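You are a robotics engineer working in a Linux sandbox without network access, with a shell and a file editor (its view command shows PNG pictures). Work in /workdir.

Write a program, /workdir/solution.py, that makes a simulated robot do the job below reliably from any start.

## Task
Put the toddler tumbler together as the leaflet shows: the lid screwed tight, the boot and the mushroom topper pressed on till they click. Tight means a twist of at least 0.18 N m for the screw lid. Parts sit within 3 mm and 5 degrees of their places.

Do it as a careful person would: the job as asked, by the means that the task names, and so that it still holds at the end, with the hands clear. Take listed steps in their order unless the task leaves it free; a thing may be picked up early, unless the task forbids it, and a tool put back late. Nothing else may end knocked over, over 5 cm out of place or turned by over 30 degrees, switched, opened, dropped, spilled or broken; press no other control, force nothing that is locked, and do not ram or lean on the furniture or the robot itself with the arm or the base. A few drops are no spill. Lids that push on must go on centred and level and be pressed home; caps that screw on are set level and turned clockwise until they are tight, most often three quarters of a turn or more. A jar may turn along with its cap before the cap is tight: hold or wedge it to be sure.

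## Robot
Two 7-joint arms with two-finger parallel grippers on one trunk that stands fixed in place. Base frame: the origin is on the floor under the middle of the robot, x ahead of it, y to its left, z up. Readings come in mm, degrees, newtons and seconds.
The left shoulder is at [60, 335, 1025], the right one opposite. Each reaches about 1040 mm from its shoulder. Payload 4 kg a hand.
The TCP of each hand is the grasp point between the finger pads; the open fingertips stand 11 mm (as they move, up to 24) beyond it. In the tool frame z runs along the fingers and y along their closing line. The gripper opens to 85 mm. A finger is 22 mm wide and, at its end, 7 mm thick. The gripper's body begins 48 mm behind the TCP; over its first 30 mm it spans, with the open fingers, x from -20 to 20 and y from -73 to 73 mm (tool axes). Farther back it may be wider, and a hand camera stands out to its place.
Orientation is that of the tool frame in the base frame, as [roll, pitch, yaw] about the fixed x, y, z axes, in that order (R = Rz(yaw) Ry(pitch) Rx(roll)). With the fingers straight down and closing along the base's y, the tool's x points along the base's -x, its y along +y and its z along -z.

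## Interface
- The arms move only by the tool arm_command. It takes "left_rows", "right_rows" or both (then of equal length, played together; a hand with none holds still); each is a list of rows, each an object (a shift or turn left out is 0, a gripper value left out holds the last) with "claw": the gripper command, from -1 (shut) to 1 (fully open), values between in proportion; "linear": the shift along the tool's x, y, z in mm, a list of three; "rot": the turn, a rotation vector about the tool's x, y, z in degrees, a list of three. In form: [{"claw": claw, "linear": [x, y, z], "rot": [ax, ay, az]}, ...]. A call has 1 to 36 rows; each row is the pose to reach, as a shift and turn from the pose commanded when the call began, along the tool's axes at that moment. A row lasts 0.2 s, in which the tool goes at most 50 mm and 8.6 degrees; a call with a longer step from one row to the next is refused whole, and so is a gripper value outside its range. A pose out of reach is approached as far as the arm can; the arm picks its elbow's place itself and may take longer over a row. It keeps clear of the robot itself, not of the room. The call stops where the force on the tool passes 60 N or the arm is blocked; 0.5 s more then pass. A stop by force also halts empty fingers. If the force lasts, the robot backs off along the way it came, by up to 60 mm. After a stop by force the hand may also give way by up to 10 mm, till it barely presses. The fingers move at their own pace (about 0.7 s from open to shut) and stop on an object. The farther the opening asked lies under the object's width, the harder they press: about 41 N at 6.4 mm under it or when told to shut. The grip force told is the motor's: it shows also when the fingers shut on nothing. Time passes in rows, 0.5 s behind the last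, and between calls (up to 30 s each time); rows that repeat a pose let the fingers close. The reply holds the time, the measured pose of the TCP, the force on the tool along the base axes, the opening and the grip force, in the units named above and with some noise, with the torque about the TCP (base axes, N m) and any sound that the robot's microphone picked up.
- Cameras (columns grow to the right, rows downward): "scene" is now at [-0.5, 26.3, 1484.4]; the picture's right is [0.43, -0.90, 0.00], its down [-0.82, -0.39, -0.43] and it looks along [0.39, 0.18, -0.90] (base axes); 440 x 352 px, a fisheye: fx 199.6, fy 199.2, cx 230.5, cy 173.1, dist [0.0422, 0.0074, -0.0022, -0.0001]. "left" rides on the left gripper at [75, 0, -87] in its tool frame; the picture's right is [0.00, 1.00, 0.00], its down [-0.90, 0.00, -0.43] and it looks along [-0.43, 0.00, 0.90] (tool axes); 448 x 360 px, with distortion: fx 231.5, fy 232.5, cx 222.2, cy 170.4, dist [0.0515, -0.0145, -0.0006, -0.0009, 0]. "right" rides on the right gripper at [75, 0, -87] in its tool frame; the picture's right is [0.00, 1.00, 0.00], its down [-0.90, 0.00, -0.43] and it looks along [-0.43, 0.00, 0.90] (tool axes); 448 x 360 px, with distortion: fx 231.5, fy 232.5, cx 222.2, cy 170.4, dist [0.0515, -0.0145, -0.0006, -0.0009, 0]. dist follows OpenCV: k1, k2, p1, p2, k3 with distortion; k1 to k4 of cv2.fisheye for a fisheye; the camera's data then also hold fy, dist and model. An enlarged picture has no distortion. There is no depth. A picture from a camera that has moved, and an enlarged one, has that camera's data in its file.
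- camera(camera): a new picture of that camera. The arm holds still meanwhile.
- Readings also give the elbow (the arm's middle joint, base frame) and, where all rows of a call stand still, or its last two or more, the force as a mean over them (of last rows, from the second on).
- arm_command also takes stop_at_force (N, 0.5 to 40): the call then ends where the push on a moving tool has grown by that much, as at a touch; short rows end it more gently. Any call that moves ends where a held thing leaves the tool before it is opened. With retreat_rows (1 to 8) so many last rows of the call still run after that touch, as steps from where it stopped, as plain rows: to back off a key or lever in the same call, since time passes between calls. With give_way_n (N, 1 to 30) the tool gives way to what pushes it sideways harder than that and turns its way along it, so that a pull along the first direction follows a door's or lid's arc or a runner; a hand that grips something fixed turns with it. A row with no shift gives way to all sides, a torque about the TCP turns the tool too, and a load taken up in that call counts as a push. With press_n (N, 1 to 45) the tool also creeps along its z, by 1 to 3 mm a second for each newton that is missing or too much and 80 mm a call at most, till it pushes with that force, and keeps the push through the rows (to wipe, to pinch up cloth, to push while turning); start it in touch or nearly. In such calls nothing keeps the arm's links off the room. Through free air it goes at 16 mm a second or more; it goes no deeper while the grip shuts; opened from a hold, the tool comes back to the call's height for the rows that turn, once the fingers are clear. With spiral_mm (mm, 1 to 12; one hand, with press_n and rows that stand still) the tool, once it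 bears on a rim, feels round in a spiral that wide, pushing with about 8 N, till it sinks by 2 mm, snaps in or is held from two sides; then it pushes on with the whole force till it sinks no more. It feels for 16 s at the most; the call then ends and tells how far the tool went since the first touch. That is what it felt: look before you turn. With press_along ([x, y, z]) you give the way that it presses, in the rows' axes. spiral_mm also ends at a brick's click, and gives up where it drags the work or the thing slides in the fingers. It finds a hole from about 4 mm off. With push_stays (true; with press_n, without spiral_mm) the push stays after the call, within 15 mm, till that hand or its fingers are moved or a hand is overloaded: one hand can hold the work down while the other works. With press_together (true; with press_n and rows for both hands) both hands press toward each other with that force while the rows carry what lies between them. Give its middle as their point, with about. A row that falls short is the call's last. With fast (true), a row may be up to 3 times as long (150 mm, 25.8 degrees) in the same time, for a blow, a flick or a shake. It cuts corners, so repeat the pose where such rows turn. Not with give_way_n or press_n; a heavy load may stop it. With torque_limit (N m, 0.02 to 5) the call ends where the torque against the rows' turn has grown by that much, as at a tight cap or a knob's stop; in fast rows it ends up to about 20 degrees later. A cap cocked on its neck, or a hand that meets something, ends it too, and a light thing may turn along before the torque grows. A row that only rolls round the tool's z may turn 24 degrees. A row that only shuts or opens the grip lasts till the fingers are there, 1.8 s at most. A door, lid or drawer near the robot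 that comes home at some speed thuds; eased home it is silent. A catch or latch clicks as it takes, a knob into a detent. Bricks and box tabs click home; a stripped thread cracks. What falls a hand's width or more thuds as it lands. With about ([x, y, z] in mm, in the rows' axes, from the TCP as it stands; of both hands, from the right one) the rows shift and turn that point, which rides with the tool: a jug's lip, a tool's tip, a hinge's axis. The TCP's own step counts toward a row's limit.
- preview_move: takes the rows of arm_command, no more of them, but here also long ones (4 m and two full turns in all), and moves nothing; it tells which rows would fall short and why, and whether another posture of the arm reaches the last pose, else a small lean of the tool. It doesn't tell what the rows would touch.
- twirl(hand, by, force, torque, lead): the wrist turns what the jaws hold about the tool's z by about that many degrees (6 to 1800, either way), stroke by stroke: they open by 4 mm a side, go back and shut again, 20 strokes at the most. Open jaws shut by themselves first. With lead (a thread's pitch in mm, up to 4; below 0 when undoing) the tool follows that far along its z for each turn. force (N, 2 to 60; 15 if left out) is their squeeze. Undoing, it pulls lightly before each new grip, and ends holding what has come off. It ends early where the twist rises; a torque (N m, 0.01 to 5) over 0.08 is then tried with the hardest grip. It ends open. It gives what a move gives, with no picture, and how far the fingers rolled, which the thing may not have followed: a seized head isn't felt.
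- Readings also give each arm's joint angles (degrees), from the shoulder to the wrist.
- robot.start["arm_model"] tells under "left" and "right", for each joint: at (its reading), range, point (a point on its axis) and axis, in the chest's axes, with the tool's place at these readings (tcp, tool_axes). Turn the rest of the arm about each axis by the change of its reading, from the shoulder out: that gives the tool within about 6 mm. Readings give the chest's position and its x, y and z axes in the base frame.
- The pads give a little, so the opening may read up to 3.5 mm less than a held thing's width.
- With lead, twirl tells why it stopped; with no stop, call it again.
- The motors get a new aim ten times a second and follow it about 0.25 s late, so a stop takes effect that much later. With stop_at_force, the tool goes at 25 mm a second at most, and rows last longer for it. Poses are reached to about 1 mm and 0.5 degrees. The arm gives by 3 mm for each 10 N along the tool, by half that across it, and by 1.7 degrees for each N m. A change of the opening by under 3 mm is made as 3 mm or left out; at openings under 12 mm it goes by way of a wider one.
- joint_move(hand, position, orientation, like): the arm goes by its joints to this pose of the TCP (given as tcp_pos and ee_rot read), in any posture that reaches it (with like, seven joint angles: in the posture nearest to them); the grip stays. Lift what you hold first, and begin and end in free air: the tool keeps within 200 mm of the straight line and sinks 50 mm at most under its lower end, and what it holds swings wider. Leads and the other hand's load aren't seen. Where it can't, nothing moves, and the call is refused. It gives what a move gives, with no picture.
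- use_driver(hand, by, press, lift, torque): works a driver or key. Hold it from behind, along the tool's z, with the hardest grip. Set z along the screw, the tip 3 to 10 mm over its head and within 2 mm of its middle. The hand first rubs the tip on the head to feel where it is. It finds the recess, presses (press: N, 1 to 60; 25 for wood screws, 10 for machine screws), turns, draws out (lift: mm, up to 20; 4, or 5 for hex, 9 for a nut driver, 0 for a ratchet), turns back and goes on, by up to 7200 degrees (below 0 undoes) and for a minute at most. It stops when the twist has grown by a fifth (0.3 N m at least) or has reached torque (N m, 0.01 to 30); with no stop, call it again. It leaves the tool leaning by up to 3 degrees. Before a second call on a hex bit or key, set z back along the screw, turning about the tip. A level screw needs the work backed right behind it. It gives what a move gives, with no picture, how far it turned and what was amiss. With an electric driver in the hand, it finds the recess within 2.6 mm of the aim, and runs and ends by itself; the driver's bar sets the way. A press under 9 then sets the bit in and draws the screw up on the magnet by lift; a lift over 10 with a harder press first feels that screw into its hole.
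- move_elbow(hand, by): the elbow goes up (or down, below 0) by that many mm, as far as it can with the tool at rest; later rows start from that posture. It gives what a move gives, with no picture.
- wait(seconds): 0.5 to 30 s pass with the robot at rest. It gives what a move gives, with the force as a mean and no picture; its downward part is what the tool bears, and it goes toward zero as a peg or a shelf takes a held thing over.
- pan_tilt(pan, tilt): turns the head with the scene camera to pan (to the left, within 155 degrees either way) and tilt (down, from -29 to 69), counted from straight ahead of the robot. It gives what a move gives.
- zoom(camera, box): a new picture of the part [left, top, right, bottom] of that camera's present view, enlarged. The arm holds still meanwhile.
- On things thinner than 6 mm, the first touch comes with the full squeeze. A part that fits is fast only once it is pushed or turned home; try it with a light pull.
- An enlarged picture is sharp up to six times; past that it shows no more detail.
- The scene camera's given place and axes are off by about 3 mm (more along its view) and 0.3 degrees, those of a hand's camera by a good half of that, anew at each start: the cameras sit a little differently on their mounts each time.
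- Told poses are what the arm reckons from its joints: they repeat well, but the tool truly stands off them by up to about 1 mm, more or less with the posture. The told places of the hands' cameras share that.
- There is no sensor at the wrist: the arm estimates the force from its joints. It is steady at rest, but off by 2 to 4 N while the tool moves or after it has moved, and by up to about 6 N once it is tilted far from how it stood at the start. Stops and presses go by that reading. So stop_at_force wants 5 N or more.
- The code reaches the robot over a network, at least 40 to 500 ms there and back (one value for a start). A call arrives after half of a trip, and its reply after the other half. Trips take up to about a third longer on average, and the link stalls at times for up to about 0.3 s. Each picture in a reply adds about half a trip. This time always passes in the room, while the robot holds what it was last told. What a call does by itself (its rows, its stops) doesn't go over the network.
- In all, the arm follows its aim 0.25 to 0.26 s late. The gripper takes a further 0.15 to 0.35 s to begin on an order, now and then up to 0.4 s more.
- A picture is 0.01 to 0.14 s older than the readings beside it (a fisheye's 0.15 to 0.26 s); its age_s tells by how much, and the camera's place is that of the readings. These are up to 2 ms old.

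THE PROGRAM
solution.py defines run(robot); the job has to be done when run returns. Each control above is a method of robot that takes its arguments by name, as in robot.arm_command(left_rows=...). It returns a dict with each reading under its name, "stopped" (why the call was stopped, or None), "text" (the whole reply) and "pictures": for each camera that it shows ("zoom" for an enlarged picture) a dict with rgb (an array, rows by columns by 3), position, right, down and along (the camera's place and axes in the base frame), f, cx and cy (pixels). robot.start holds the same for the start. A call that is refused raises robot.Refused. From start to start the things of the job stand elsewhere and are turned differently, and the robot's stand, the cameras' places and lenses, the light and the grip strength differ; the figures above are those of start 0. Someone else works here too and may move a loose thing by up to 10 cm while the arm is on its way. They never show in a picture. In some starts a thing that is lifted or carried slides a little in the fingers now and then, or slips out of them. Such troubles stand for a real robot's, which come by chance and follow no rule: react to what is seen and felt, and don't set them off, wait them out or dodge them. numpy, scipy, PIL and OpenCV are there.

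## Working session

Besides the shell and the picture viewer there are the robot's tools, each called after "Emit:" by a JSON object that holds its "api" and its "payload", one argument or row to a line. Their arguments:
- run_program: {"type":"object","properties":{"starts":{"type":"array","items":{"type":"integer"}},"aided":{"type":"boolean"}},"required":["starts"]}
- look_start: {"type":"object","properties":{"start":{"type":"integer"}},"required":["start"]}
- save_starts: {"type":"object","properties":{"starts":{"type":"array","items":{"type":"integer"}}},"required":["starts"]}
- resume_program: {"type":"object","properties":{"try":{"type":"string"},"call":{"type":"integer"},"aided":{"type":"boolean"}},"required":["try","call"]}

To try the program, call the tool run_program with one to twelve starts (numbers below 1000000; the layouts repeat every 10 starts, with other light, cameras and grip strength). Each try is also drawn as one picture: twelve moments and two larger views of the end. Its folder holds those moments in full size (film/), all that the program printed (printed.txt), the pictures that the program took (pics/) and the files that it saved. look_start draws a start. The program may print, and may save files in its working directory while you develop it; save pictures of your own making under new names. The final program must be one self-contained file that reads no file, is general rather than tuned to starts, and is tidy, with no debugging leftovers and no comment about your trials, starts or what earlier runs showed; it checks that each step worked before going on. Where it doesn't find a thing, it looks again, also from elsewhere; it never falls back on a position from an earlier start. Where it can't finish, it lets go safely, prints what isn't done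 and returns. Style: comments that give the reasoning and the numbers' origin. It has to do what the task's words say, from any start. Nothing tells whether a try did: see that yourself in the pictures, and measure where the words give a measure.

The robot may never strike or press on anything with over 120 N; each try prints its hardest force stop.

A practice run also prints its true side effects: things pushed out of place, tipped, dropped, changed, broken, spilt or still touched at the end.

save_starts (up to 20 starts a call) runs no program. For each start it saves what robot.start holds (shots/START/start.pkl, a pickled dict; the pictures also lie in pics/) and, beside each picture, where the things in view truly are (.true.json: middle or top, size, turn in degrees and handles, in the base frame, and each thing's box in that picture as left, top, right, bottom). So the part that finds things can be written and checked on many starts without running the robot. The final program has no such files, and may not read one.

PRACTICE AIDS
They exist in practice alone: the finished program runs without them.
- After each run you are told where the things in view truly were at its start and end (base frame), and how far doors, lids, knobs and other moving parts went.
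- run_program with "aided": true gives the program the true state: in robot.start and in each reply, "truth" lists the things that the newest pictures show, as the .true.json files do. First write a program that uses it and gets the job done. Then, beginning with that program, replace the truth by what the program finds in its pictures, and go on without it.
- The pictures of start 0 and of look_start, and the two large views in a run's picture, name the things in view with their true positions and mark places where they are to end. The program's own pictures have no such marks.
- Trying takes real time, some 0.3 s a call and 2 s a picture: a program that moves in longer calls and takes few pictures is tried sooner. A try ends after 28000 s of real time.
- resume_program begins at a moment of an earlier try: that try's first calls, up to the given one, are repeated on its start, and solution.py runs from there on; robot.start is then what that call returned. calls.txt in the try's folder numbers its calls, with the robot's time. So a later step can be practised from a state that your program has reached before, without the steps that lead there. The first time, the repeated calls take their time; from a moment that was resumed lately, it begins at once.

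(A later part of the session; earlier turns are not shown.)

```bash
cd /workdir && ls && cat src/a_base.py && cat src/b_shapes.py
```

```text
data
dev_collect.py
devlib.py
e1.py
e2.py
e3.py
e4.py
e5.py
e6.py
e7.py
e8.py
e9.py
geo.py
kin0.py
lay.py
lib0.py
meas.py
mk.sh
mont.py
pics
runs
shape_fit.py
shots
solution.py
src
start0
t2.py
t3.py
t4.py
t5.py
t6.py
"""Put the toddler tumbler together: boot, tumbler, handle ring, lid, straw, topper.

The head camera finds the things on the table and the hand cameras measure them closely, by
fitting models of their outlines. A planner picks the hand, grip and posture for each part. Each
part is measured again in the fingers, together with its seat, just before it goes in, and each
step is checked by sight, touch or sound. Units: mm, degrees, N, N m. A pose is a 4 x 4 matrix.
"""
from collections import namedtuple
from itertools import product

import cv2
import numpy as np
from numpy.linalg import inv, norm
from scipy.sparse.csgraph import dijkstra
from scipy.spatial import ConvexHull
from scipy.spatial.transform import Rotation

HANDS = ("left", "right")
OTHER = {"left": "right", "right": "left"}
X, Y, Z = np.eye(3)
TABLE = 740.0  # height of the table top


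class Setback(Exception):
    """A step went wrong in a way that a fresh look and another go may mend."""


# ---------------------------------------------------------------------------------- geometry

def pose(rot=np.eye(3), at=(0, 0, 0)):
    T = np.eye(4)
    T[:3, :3], T[:3, 3] = rot, at
    return T


def shift(x=0.0, y=0.0, z=0.0):
    return pose(at=(x, y, z))


def turn(axis, degrees):
    return pose(Rotation.from_rotvec(np.radians(degrees) * np.asarray(axis)).as_matrix())


def rotvec(T):
    """The rotation vector of a pose, in degrees."""
    return np.degrees(Rotation.from_matrix(T[:3, :3]).as_rotvec())


def apply(T, points):
    return np.asarray(points) @ T[:3, :3].T + T[:3, 3]


def unit(v):
    return v / (norm(v, axis=-1, keepdims=True) + 1e-12)


def angle(u, v):
    return np.degrees(np.arccos(np.clip(unit(u) @ unit(v), -1, 1)))


def heading(v):
    return np.degrees(np.arctan2(v[1], v[0]))


def swing(u, v):
    """The smallest rotation that turns direction u into v."""
    axis = np.cross(u, v)
    return turn(unit(axis) if norm(axis) > 1e-9 else X, angle(u, v))


def between(A, B, step=45.0, turn_step=8.0):
    """Evenly spaced poses on the straight way from A (left out) to B, relative to A."""
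    D = inv(A) @ B
    w = rotvec(D)
    n = int(max(1, np.ceil(norm(D[:3, 3]) / step), np.ceil(norm(w) / turn_step)))
    return [shift(*D[:3, 3] * t) @ turn(w, t) for t in np.arange(1, n + 1) / n]


def circle(radius, z, n=60):
    a = np.arange(n) * 2 * np.pi / n
    return np.stack([radius * np.cos(a), radius * np.sin(a), np.full(n, float(z))], 1)


def lathe(*profile, n=60):
    """Points of a round body with this (radius, height) profile."""
    return np.vstack([circle(r, z, n) for r, z in profile])


def corners(low, high):
    return np.array(list(product(*zip(low, high))), float)


DOWN = turn(Y, 180)  # fingers straight down, hand camera on the robot's side


# ------------------------------------------------------------------------------------ shapes
# All sizes were measured in enlarged pictures of the things. A part's frame has z along its
# axis, pointing up in the finished cup, and its origin at its foot (the ring: at its middle).

Solid = namedtuple("Solid", "into half")  # into: to its own frame; half: (r, h) or (x, y, z)


def cylinder(radius, z0, z1, frame=np.eye(4)):
    return Solid(inv(frame @ shift(z=(z0 + z1) / 2)), np.array([radius, (z1 - z0) / 2]))


def block(low, high, frame=np.eye(4)):
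    low, high = np.array(low, float), np.array(high, float)
    return Solid(inv(frame @ shift(*(low + high) / 2)), (high - low) / 2)


def distance(solids, points):
    """Signed distance of points from the nearest of some cylinders and blocks."""
    best = np.full(points.shape[:-1], np.inf)
    for into, half in solids:
        p = np.abs(apply(into, points))
        if len(half) == 2:
            p = np.stack([np.hypot(p[..., 0], p[..., 1]), p[..., 2]], -1)
        p -= half
        best = np.minimum(best, norm(np.maximum(p, 0), axis=-1) + np.minimum(p.max(-1), 0))
    return best


ANY_TURN, NO_TURN = range(0, 360, 10), (0,)


class Shape:
    """A thing's model.

    pieces: convex clouds of points, each with its colour ("grey": none to go by)
    solids: what it takes up as an obstacle
    rims:   (radius, height) of round edges that show from above
    lies:   for each way to lie on the table, the usual one first: its tilt, and the turns about
            the vertical that look different
    colour: what to look for on the table; that of the first piece unless given
    """

    def __init__(self, pieces, solids=(), rims=(), lies=((0, NO_TURN),), colour=None):
        self.pieces, self.solids, self.rims = pieces, solids, rims
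        self.faces = [np.unique(ConvexHull(p).equations.round(4), axis=0) for _, p in pieces]
        self.colour = colour or pieces[0][0]
        self.points = np.vstack([points for _, points in pieces])
        self.middle = (self.points.min(0) + self.points.max(0)) / 2
        self.radius = norm(self.points - self.middle, axis=1).max()
        self.rests = [(self.on_table(turn(X, tilt) @ shift(*-self.middle)), turns)
                      for tilt, turns in lies]
        # As a load it is a skin of points, 12 mm apart at the most along each cylinder.
        self.skin = np.vstack([np.zeros((0, 3))] + [
            apply(inv(into), circle(half[0], z, 12 if half[0] > 10 else 4))
            for into, half in solids if len(half) == 2
            for z in np.linspace(-half[1], half[1], int(half[1] / 6) + 2)])

    def on_table(self, T):
        """Pose T raised or lowered till the thing touches the table."""
        return shift(z=TABLE - apply(T, self.points)[:, 2].min()) @ T


def handle_ring():
    """A flat ring with two handles of 8 mm rod that run out along x and then hang down."""
    pieces = [("yellow", np.array([[r * np.cos(a), r * np.sin(a), z]
                                   for a in np.radians([k, k + 7.5, k + 15])
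                                   for r in (24.8, 31) for z in (-3.6, 3.6)]))
              for k in range(0, 360, 15)]
    solids = [cylinder(31, -3.6, 3.6)]
    bends = np.array([(29, 0, 0), (52.3, 0, -0.5), (59.1, 0, -5.1), (62, 0, -10.3),
                      (66.2, 0, -33.8), (52.2, 0, -66.2)])
    for side in (1, -1):
        line = bends * (side, 1, 1)
        for a, b in zip(line, line[1:]):
            frame = shift(*a) @ swing(Z, unit(b - a))
            length = norm(b - a)
            pieces.append(("yellow", apply(frame, lathe((4.1, -0.6), (4.1, length + 0.6), n=16))))
            solids.append(cylinder(4.1, 0, length, frame))
    # It lies on its rim and both tips, or on its back.
    return Shape(pieces, solids, lies=((66.8, ANY_TURN), (180, ANY_TURN)))


def leaflet():
    """A board 420 mm wide that leans back on a prop; origin mid-foot, x toward its back."""
    lean = turn(Y, 20)
    return Shape([("white", apply(lean, corners((0, -210, 0), (2, 210, 282))))],
                 [block((-3, -212, 0), (6, 212, 285), lean), block((60, -212, 0), (200, 212, 240))],
                 lies=((0, range(-45, 46, 3)),))


SHAPES = {
    "boot": Shape([("purple", lathe((31.8, 0), (32.8, 1.5), (32.8, 27.3), (32.1, 28)))],
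                  [cylinder(33, 0, 28)], lies=((0, NO_TURN), (90, ANY_TURN))),
    "tumbler": Shape([("teal", lathe((27, 0), (29, 2), (29, 112.5), (28, 113.5))),
                      ("grey", lathe((23.6, 113.5), (24, 133), (23.3, 136)))],
                     [cylinder(29, 0, 113.5), cylinder(24, 113.5, 136)], [(21.8, 136)],
                     ((90, ANY_TURN), (0, NO_TURN), (180, NO_TURN))),
    "ring": handle_ring(),
    "lid": Shape([("grey", lathe((28.5, 0), (28.5, 17), (27.7, 21))),
                  ("grey", lathe((9, 24), (8, 34)))],
                 [cylinder(28.5, 0, 22), cylinder(9, 22, 34)], [(27.7, 21), (8, 34), (4.5, 32.6)],
                 ((0, NO_TURN), (90, ANY_TURN), (146.6, ANY_TURN), (180, NO_TURN)), "white"),
    "straw": Shape([("pink", lathe((4, 0), (4, 158), n=24)), ("grey", lathe((4, 158), (4, 188), n=24))],
                   [cylinder(4, 0, 188)], [(3, 188)], ((90, ANY_TURN),)),
    "topper": Shape([("red", lathe((14.5, 12.8), (13.2, 19), (10.4, 23.4), (7.5, 25.5), (3, 27))),
                     ("grey", lathe((8.5, 0), (8.5, 12.8), n=32))],
                    [cylinder(14.5, 12.8, 27), cylinder(8.5, 0, 12.8)],
                    lies=((0, NO_TURN), (65, ANY_TURN), (125, ANY_TURN), (180, NO_TURN))),
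    "holder": Shape([("brown", corners((-30, -30, 0), (30, 30, 46)))],
                    [block((-30, -30, 0), (30, 30, 46))], lies=((0, range(0, 90, 10)),)),
    "stand": Shape([("brown", lathe((36, 0), (36, 8))), ("brown", lathe((29, 8), (29, 78))),
                    ("brown", lathe((24, 78), (24, 89)))],
                   [cylinder(36, 0, 8), cylinder(29, 8, 89)]),
    "leaflet": leaflet(),
}
PARTS = ("boot", "tumbler", "ring", "lid", "straw", "topper")  # in the leaflet's order

# Height of each part's origin over the table in the finished cup: the boot's floor is 4.5 thick,
# the ring lies on the tumbler's shoulder and the lid on the ring, the straw stands on the
# tumbler's floor and reaches 12 mm into the topper.
SEAT = {"boot": 0.0, "tumbler": 4.5, "ring": 121.7, "lid": 125.3, "straw": 9.0, "topper": 185.0}
LID_LOOSE = 6.0  # the lid rests this much higher on the thread: two turns of 3 mm
PITCH = 3.0
STRAW_IN_HOLDER = 6.0  # the floor of the holder's bore


def fingertip(opening):
    """How far the tips reach beyond the TCP: they swing on 57.5 mm links, 11 mm when open."""
    return np.sqrt(57.5 ** 2 - (opening / 2 - 5.6) ** 2) - 33.0


def hand_balls(opening):
    """Balls (x, y, z, radius) in the tool frame that fill the hand; the first 24 are the pads."""
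    y, z = opening / 2, fingertip(opening)
    pad = [(x, y + 3.5, z - back, 3.5) for x in (-7, 0, 7) for back in (3.5, 12, 22, 33)]
    links = [(0, y + 7.5, z - 14, 7), (0, y + 7.5, z - 26, 7), (0, 18, -66, 22), (0, 30, -85, 22),
             (56, 28, -147, 25)]
    for s in (1, -1):
        links += [(5 * s, y + 10, z - 44, 10), (5 * s, y + 24, z - 50, 10),
                  (11 * s, 0.7 * y + 9, 0.7 * z - 54, 9), (4 * s, y / 2 + 43, z / 2 - 64, 11),
                  (4 * s, 60, -78, 12)]
    # The gripper's base, the wrist, a box on one side and the camera on the other.
    body = [(0, 0, -118, 42), (0, 0, -160, 40), (0, 0, -200, 40), (0, 0, -245, 45),
            (-40, 0, -88, 19), (-40, 0, -104, 19), (80, 0, -94, 21), (55, 0, -110, 12)]
    mirror = np.array([1, -1, 1, 1])
    return np.vstack([pad, pad * mirror, links, links * mirror, body])


def pads(opening):
    """The finger pads as a shape in the tool frame: 22 mm wide, the corners rounded by 5 mm."""
    z, pieces = fingertip(opening), []
    arc = [(6 + 5 * np.sin(a), z - 5 + 5 * np.cos(a)) for a in np.radians(range(0, 91, 15))]
    for side in (1, -1):
        y = side * opening / 2
        pieces.append(("dark", np.array([(s * x, y + side * t, h) for x, h in arc + [(11, z - 37)]
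                                         for s in (1, -1) for t in (0, 6.3)])))
        pieces.append(("dark", corners((-8, y + side * 6, z - 60), (8, y + side * 14, z - 7))))
    return Shape(pieces)
```

```bash
cd /workdir && cat src/c_vision.py
```

```text
# ------------------------------------------------------------------------------------ vision
# A colour is taken as (log R/G, log B/G) less that of the table top, which cancels shade and
# the camera's cast. Each class lies along its own direction in that plane; measured on the
# things: direction and spread in degrees, least and greatest distance from the table's colour.
COLOURS = {"teal": (175, 28, 0.22, 9), "purple": (67, 18, 0.35, 9), "pink": (31, 14, 0.28, 9),
           "red": (4, 13, 0.45, 9), "brown": (-36, 26, 0.15, 0.6), "yellow": (-83, 14, 0.35, 9),
           "white": (108, 45, 0.04, 0.25)}
TABLE_COLOUR = (0.07, -0.17)  # a camera's cast shifts it by 0.1 at the most


def ramp(value, width):
    """A soft step from 0 to 1 at zero."""
    return np.clip(0.5 + value / width, 0, 1)


def sample(image, uv):
    """Values of an image at pixel positions, an array of rows by columns by 2."""
    return cv2.remap(image, uv.astype(np.float32), None, cv2.INTER_LINEAR)


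class View:
    """An enlarged picture (these have no distortion), and where the hands were meanwhile.

    doubt: how far the camera may stand from its told place
    frames: the tool poses by hand, and the base frame under None
    balls: centres and radii of what the arms take up
    """

    def __init__(self, rgb, camera, f, centre, doubt=1.0, frames=None, balls=None):
        self.rgb, self.camera, self.f, self.centre = rgb, camera, f, np.array(centre)
        self.doubt, self.frames = doubt, {None: np.eye(4), **(frames or {})}
        self.balls = balls or (np.zeros((0, 3)), np.zeros(0))
        self.size = np.array(rgb.shape[1::-1])
        soft = cv2.GaussianBlur(rgb.astype(np.float32), (0, 0), 1.0) + 4
        chroma = np.log(soft[..., ::2] / soft[..., 1:2]) - TABLE_COLOUR
        bare = (norm(chroma, axis=2) < 0.25) & (soft[..., 1] > 60)
        if bare.mean() > 0.05:
            chroma -= np.median(chroma[bare], 0)
        hue, depth = np.degrees(np.arctan2(chroma[..., 1], chroma[..., 0])), norm(chroma, axis=2)
        self.like = {name: (ramp(spread - np.abs((hue - way + 180) % 360 - 180), 8)
                            * ramp(depth - least, least / 2) * (depth < most)).astype(np.float32)
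                     for name, (way, spread, least, most) in COLOURS.items()}
        self.like["white"] *= soft[..., 1] > 70
        self.bare = (depth < 0.12) & (self.like["white"] < 0.5) & (soft[..., 1] > 40)
        # Contrast per pixel, as a share of the brightness there.
        level = 8 * (soft.mean(2, keepdims=True) + 30)
        gx, gy = (cv2.Sobel(soft, -1, *way) / level for way in ((1, 0), (0, 1)))
        self.slopes = np.dstack([(gx * gx).sum(2), (gx * gy).sum(2), (gy * gy).sum(2)])

    def project(self, points):
        p = apply(inv(self.camera), points)
        return self.f * p[..., :2] / np.maximum(p[..., 2:], 1) + self.centre

    def rays(self, uv):
        xy = (np.asarray(uv) - self.centre) / self.f
        return unit(np.concatenate([xy, np.ones_like(xy[..., :1])], -1) @ self.camera[:3, :3].T)

    def ground(self, uv, height=TABLE):
        """Where the rays through pixels come down to a height."""
        rays, eye = self.rays(uv), self.camera[:3, 3]
        return eye + rays * (height - eye[2]) / np.minimum(rays[..., 2:], -0.01)

    def pixels(self):
        return np.dstack(np.meshgrid(*map(np.arange, self.size)))

    def scale(self, point):
        """Pixels per mm at a point."""
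        return self.f / max(apply(inv(self.camera), point)[2], 30)

    def edge(self, colour, uv, normal):
        """Contrast across a line at these pixels, and how well that suits a piece's outline."""
        nx, ny = normal[..., 0], normal[..., 1]
        xx, xy, yy = np.moveaxis(sample(self.slopes, uv), -1, 0)
        contrast = np.sqrt(np.maximum(nx * nx * xx + 2 * nx * ny * xy + ny * ny * yy, 0))
        # Grain gives about 0.005. Slopes that run another way belong to some other edge.
        score = contrast / (contrast + 0.03) * (contrast ** 2 / (xx + yy + 1e-9)) ** 2
        if colour in COLOURS:
            inside, outside = (sample(self.like[colour], uv + s * 2.5 * normal) for s in (-1, 1))
            score *= np.maximum(inside - outside, 0)
        return contrast, score

    def paint(self, shape, T, canvas, scale=1.0, origin=0.0, value=None):
        """Draw a thing's silhouette: by default 1 where it has its colour, else 2."""
        for colour, points in shape.pieces[::-1]:
            uv = (self.project(apply(T, points)) + 0.5) * scale - 0.5 - origin
            cv2.fillConvexPoly(canvas, cv2.convexHull((uv * 8).astype(np.int32)),
                               value or (1 if colour == shape.pieces[0][0] else 2), shift=3)
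        return canvas


class Body:
    """A thing as a fit sees it.

    carrier: the hand in whose tool frame the pose is given, or None for the base frame
    doubt: how far off that pose may be, along and about the carrier's axes; None: it stays
    After a fit, seen tells for each view how many mm of outline should show, and what share does.
    """

    def __init__(self, shape, T, doubt=None, carrier=None):
        self.shape, self.pose, self.doubt, self.carrier = shape, T, doubt, carrier
        self.seen = []

    def place(self, view):
        return view.frames[self.carrier] @ self.pose

    def shows(self, least=0.5):
        length, share = np.array(self.seen).T
        return length.sum() > self.shape.radius and length @ share > least * length.sum()


def entry(faces, eye, rays):
    """How far rays go before they enter a convex piece; infinite where they miss it."""
    speed, gap = rays @ faces[:, :3].T, faces[:, :3] @ eye + faces[:, 3]
    t = -gap / np.where(np.abs(speed) < 1e-9, 1e-9, speed)
    near, far = np.where(speed < 0, t, 0).max(1), np.where(speed < 0, np.inf, t).min(1)
    return np.where(near < far, near, np.inf)


def outline(view, body, others, spacing=5.0):
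    """Points (part frame) of the edges that a view should show, their normals and colours."""
    shape, T, eye = body.shape, body.place(view), view.camera[:3, 3]
    loops = []
    for colour, points in shape.pieces:
        uv = view.project(apply(T, points)).astype(np.float32)
        loops.append((colour, points[cv2.convexHull(uv, returnPoints=False)[:, 0]], 0.7))
    # Rims lie a little inside their piece, so that may come up to 4 mm before them.
    loops += [("rim", circle(r, z), 4.0) for r, z in shape.rims
              if unit(apply(inv(T), eye) - z * Z)[2] > 0.15]
    found = []
    for index, (colour, loop, slack) in enumerate(loops):
        loop = np.vstack([loop, loop[:1]])
        uv = view.project(apply(T, loop))
        along = np.append(0, np.cumsum(norm(np.diff(uv, axis=0), axis=1)))
        at = np.arange(spacing / 2, min(along[-1], 5000), spacing)
        points = np.column_stack([np.interp(at, along, c) for c in loop.T])
        normal = unit(np.diff(uv, axis=0)[np.searchsorted(along, at) - 1] @ [[0, -1], [1, 0]])
        found.append((points, normal, np.full(len(at), colour, "U8"),
                      np.full(len(at), index), np.full(len(at), slack)))
    points, normal, colours, piece, slack = (np.concatenate(a) for a in zip(*found))
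    uv = view.project(apply(T, points))
    keep = ((uv > 5) & (uv < view.size - 5)).all(1) & (apply(inv(view.camera) @ T, points)[:, 2] > 20)

    # What counts is the ray just outside the edge: it has to get past everything nearer, and
    # must not end on more of the same colour.
    rays, depth = view.rays(uv + 2 * normal), norm(apply(T, points) - eye, axis=1)
    for other in [body] + [b for b in others if b is not body]:
        P = other.place(view)
        if not (norm(np.cross(apply(P, other.shape.middle) - eye, rays), axis=1)
                < other.shape.radius).any():
            continue
        for index, faces in enumerate(other.shape.faces):
            t = entry(faces, apply(inv(P), eye), rays @ P[:3, :3])
            same = (colours == other.shape.pieces[index][0]) & (colours != "grey")
            keep &= np.where(same, np.isinf(t), t > depth - slack) | (other is body) & (piece == index)
    centres, radii = view.balls
    ahead = rays @ (centres - eye).T
    beside = np.sqrt(np.maximum(((centres - eye) ** 2).sum(1) - ahead ** 2, 0))
    keep &= ~((beside < radii + 1.5) & (ahead > radii) & (ahead < depth[:, None] + 3)).any(1)
    return points[keep], normal[keep], colours[keep]


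def find_edges(view, uv, normal, colours, roam, reach):
    """How far along its normal each outline point finds its edge, and how good that edge is.

    The outline first slides as a whole, by up to roam pixels, to where it suits best; each point
    then looks reach pixels to either side.
    """
    def scores(at):
        contrast, score = np.zeros((2,) + at.shape[:2])
        for colour in set(colours):
            i = colours == colour
            contrast[i], score[i] = view.edge(colour, at[i], normal[i, None])
        return contrast, score

    slide = np.zeros(2)
    if roam:
        steps = np.arange(-int(roam / 1.5), int(roam / 1.5) + 1) * 1.5
        slides = np.array(list(product(steps, steps)))
        total = scores(uv[:, None] + slides)[1].sum(0)
        slide = slides[(total * (1 - 0.15 * (norm(slides, axis=1) / roam) ** 2)).argmax()]
    t = np.arange(-reach - 0.5, reach + 1, 0.5)
    contrast, score = scores((uv + slide)[:, None] + t[:, None] * normal[:, None])
    before, here, after = contrast[:, :-2], contrast[:, 1:-1], contrast[:, 2:]
    score = score[:, 1:-1] * (here >= np.maximum(before, after))
    best = np.arange(len(uv)), (score * np.exp(-(t[1:-1] / reach) ** 2)).argmax(1)
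    peak = (after - before)[best] / np.maximum((2 * here - before - after)[best], 1e-9) / 4
    return t[1:-1][best[1]] + np.clip(peak, -0.5, 0.5) + normal @ slide, score[best]


def fit(views, bodies):
    """Move the doubtful bodies till their outlines lie on the edges in all views.

    Unknowns besides the poses: a shift of each camera, so that things in one picture are placed
    well against each other, and how much too fat each outline is drawn, so that a small error of
    size isn't taken for one of distance.
    """
    free = [b for b in bodies if b.doubt is not None]
    pairs = list(product(range(len(views)), range(len(free))))
    sigma = np.concatenate([b.doubt for b in free] + [[v.doubt] * 3 for v in views]
                           + [[0.25] * len(pairs)]) + 1e-3
    x, cameras, starts = np.zeros(len(sigma)), [v.camera for v in views], [b.pose for b in free]
    # A loose thing turns about its middle, a held one about the grip.
    pivots = [np.zeros(3) if b.carrier else apply(b.pose, b.shape.middle) for b in free]
    for round_, reach in enumerate((7, 7, 5, 3, 3, 2)):
        rows = []
        for body in free:
            body.seen = []
        for k, (v, b) in enumerate(pairs):
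            view, body = views[v], free[b]
            points, normal, colours = outline(view, body, bodies)
            if len(points) < 4:
                body.seen.append((0, 0))
                continue
            scale = view.scale(apply(body.place(view), points.mean(0)))
            roam = min(2.5 * scale * (max(body.doubt[:3]) + view.doubt), 60) if round_ == 0 else 0
            points = apply(body.pose, points)
            M = inv(view.camera) @ view.frames[body.carrier]
            p = apply(M, points)
            miss, score = find_edges(view, view.f * p[:, :2] / p[:, 2:] + view.centre,
                                     normal, colours, roam, reach + 0.5)
            # Change of the miss with a point's motion, in the camera's axes and the carrier's.
            push = np.column_stack([normal, -(normal * p[:, :2]).sum(1) / p[:, 2]]) * view.f / p[:, 2:]
            along = push @ M[:3, :3]
            J = np.zeros((len(p), len(x)))
            J[:, 6 * b:6 * b + 6] = np.hstack(
                [along, np.radians(np.cross(points - pivots[b] - x[6 * b:6 * b + 3], along))])
            J[:, 6 * len(free) + 3 * v:][:, :3] = -push
            miss += J @ x
            J[:, k - len(pairs)] = scale
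            rows.append((J, miss, np.minimum(score / 0.4, 1) ** 2))
            hit = (score > 0.15) & (np.abs(miss - J @ x) < 1.2 + 0.25 * scale)
            body.seen.append((len(p) * 5 / scale, hit.mean()))
        if not rows:
            break
        J, miss, trust = (np.concatenate(a) for a in zip(*rows))
        weight = trust
        for tolerance in (reach, reach / 2, reach / 3, reach / 3):
            # An edge is good to a pixel, and its neighbours' errors are much the same.
            A = J.T * weight / 2.0 ** 2
            x = np.linalg.solve(A @ J + np.diag(sigma ** -2.0), A @ miss)
            weight = trust / (1 + ((miss - J @ x) / tolerance) ** 2) ** 2
        for b, body in enumerate(free):
            step, spin = x[6 * b:6 * b + 3], x[6 * b + 3:6 * b + 6]
            body.pose = shift(*pivots[b] + step) @ turn(spin, 1) @ shift(*-pivots[b]) @ starts[b]
        for v, view in enumerate(views):
            view.camera = cameras[v] @ shift(*x[6 * len(free) + 3 * v:][:3])
    for view, camera in zip(views, cameras):
        view.camera = camera


def spot(view, shape, searched):
    """Search the marked pixels for a thing on the table: (score, pose) for each way to lie.

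    Its silhouette gains a point for each pixel of its own colour and loses one on bare table.
    Anything else might be in front of it, and counts for nothing.
    """
    own = ((view.like[shape.colour] > 0.5) & searched).astype(np.uint8)
    own = cv2.morphologyEx(own, cv2.MORPH_OPEN, np.ones((3, 3)))  # fringes have mixed colours
    _, _, stats, middles = cv2.connectedComponentsWithStats(own)
    best = [(0.0, None)] * len(shape.rests)
    for blob in 1 + np.argsort(-stats[1:, 4])[:3]:
        # Work at a size where the thing is 70 pixels across, with room for it all round the blob.
        size = shape.radius * view.scale(view.ground(middles[blob]))
        k = min(35 / size, 1.0)
        half = int(2.2 * size * k) + 4
        origin = np.round(middles[blob] * k) - half
        own_map, bare_map = (cv2.warpAffine(
            cv2.resize(m.astype(np.float32), None, fx=k, fy=k, interpolation=cv2.INTER_AREA),
            np.column_stack([np.eye(2), -origin]), (2 * half, 2 * half))
            for m in (own, view.bare & searched))

        def match(T):
            drawn = view.paint(shape, T, np.zeros(own_map.shape, np.uint8), k, origin)
            x, y, w, h = cv2.boundingRect(drawn)
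            if w * h == 0:
                return 0.0, T
            drawn = drawn[y:y + h, x:x + w]
            _, score, _, corner = cv2.minMaxLoc(sum(
                cv2.matchTemplate(m, part.astype(np.float32), cv2.TM_CCORR)
                for m, part in ((own_map, drawn == 1), (-bare_map, drawn > 0))))
            here = apply(T, shape.middle)
            there = view.ground(view.project(here) + np.subtract(corner, (x, y)) / k, here[2])
            return score / k ** 2 * (score > 0.08 * drawn.astype(bool).sum()), shift(*there - here) @ T

        for i, (rest, turns) in enumerate(shape.rests):
            at = view.ground(middles[blob], apply(rest, shape.middle)[2])
            for _ in range(2):  # the silhouette changes with the place
                score, T = max((match(shift(*at[:2]) @ turn(Z, yaw) @ rest) for yaw in turns),
                               key=lambda m: m[0])
                at = apply(T, shape.middle)
            if score > best[i][0]:
                best[i] = score, T
    return best


def table_edges(view):
    """Front, right and left edge of the table, from the largest patch of its colour."""
    _, labels, stats, _ = cv2.connectedComponentsWithStats(
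        cv2.erode(view.bare.astype(np.uint8), np.ones((5, 5))))
    x, y, _ = view.ground(view.pixels()[labels == 1 + stats[1:, 4].argmax()]).T
    # Its front face has the same colour, and from above seems to add 15 mm.
    near = x < 850
    return np.percentile(x, 0.3) + 12, np.percentile(y[near], 0.1), np.percentile(y[near], 99.9)


def search(view, names, known, edges):
    """The poses of those of the named things that lie on the table in a view."""
    x, y, _ = np.moveaxis(view.ground(view.pixels()), 2, 0)
    taken = ((x < edges[0]) | (x > 1170) | (y < edges[1]) | (y > edges[2])).astype(np.uint8)
    for centre, radius in zip(*view.balls):
        if apply(inv(view.camera), centre)[2] > 1.2 * radius + 10:
            cv2.circle(taken, view.project(centre).astype(int).tolist(),
                       int((1.15 * radius + 2) * view.scale(centre)), 1, -1)
    bodies, found = [Body(SHAPES[name], T) for name, T in known.items()], {}
    for name in names:
        # The leaflet's drawings, and the bright ends of tumbler and straw, would pass for parts.
        covered = taken.copy()
        for body in bodies:
            view.paint(body.shape, body.pose, covered, value=1)
        searched = cv2.dilate(covered, np.ones((5, 5))) == 0
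        shape, choices = SHAPES[name], []
        for i, (score, T) in enumerate(spot(view, shape, searched)):
            if score:
                body = Body(shape, T, (4, 4, 0, 0, 0, 6 * (len(shape.rests[i][1]) > 1)))
                fit([view], [body] + bodies)
                if body.shows():
                    # The coarser the picture, the more speaks for the usual way to lie.
                    odds = 1 if i else 1.1 + 0.4 / view.scale(T[:3, 3])
                    choices.append((score * body.seen[0][1] ** 2 * odds, body.pose))
        if choices:
            found[name] = max(choices, key=lambda c: c[0])[1]
            bodies.append(Body(shape, found[name]))
    return found


def mosaic(pictures, f=800.0, **about):
    """Join enlargements of one camera's view into a single one."""
    spans = np.array([(np.array([(0, 0), p["rgb"].shape[1::-1]]) - (p["cx"], p["cy"])) * f / p["f"]
                      for p in pictures])
    low, high = spans[:, 0].min(0), spans[:, 1].max(0)
    rgb = np.zeros((*(high - low).astype(int)[::-1], 3), np.uint8)
    for p, (corner, _) in zip(pictures, spans):
        cv2.warpAffine(p["rgb"], np.column_stack([np.eye(2) * f / p["f"], corner - low]),
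                       rgb.shape[1::-1], rgb, borderMode=cv2.BORDER_TRANSPARENT)
    return View(rgb, camera_pose(pictures[0]), f, -low, **about)


def camera_pose(picture):
    axes = np.column_stack([picture[k] for k in ("right", "down", "along")])
    return pose(Rotation.from_matrix(axes).as_matrix(), picture["position"])
```

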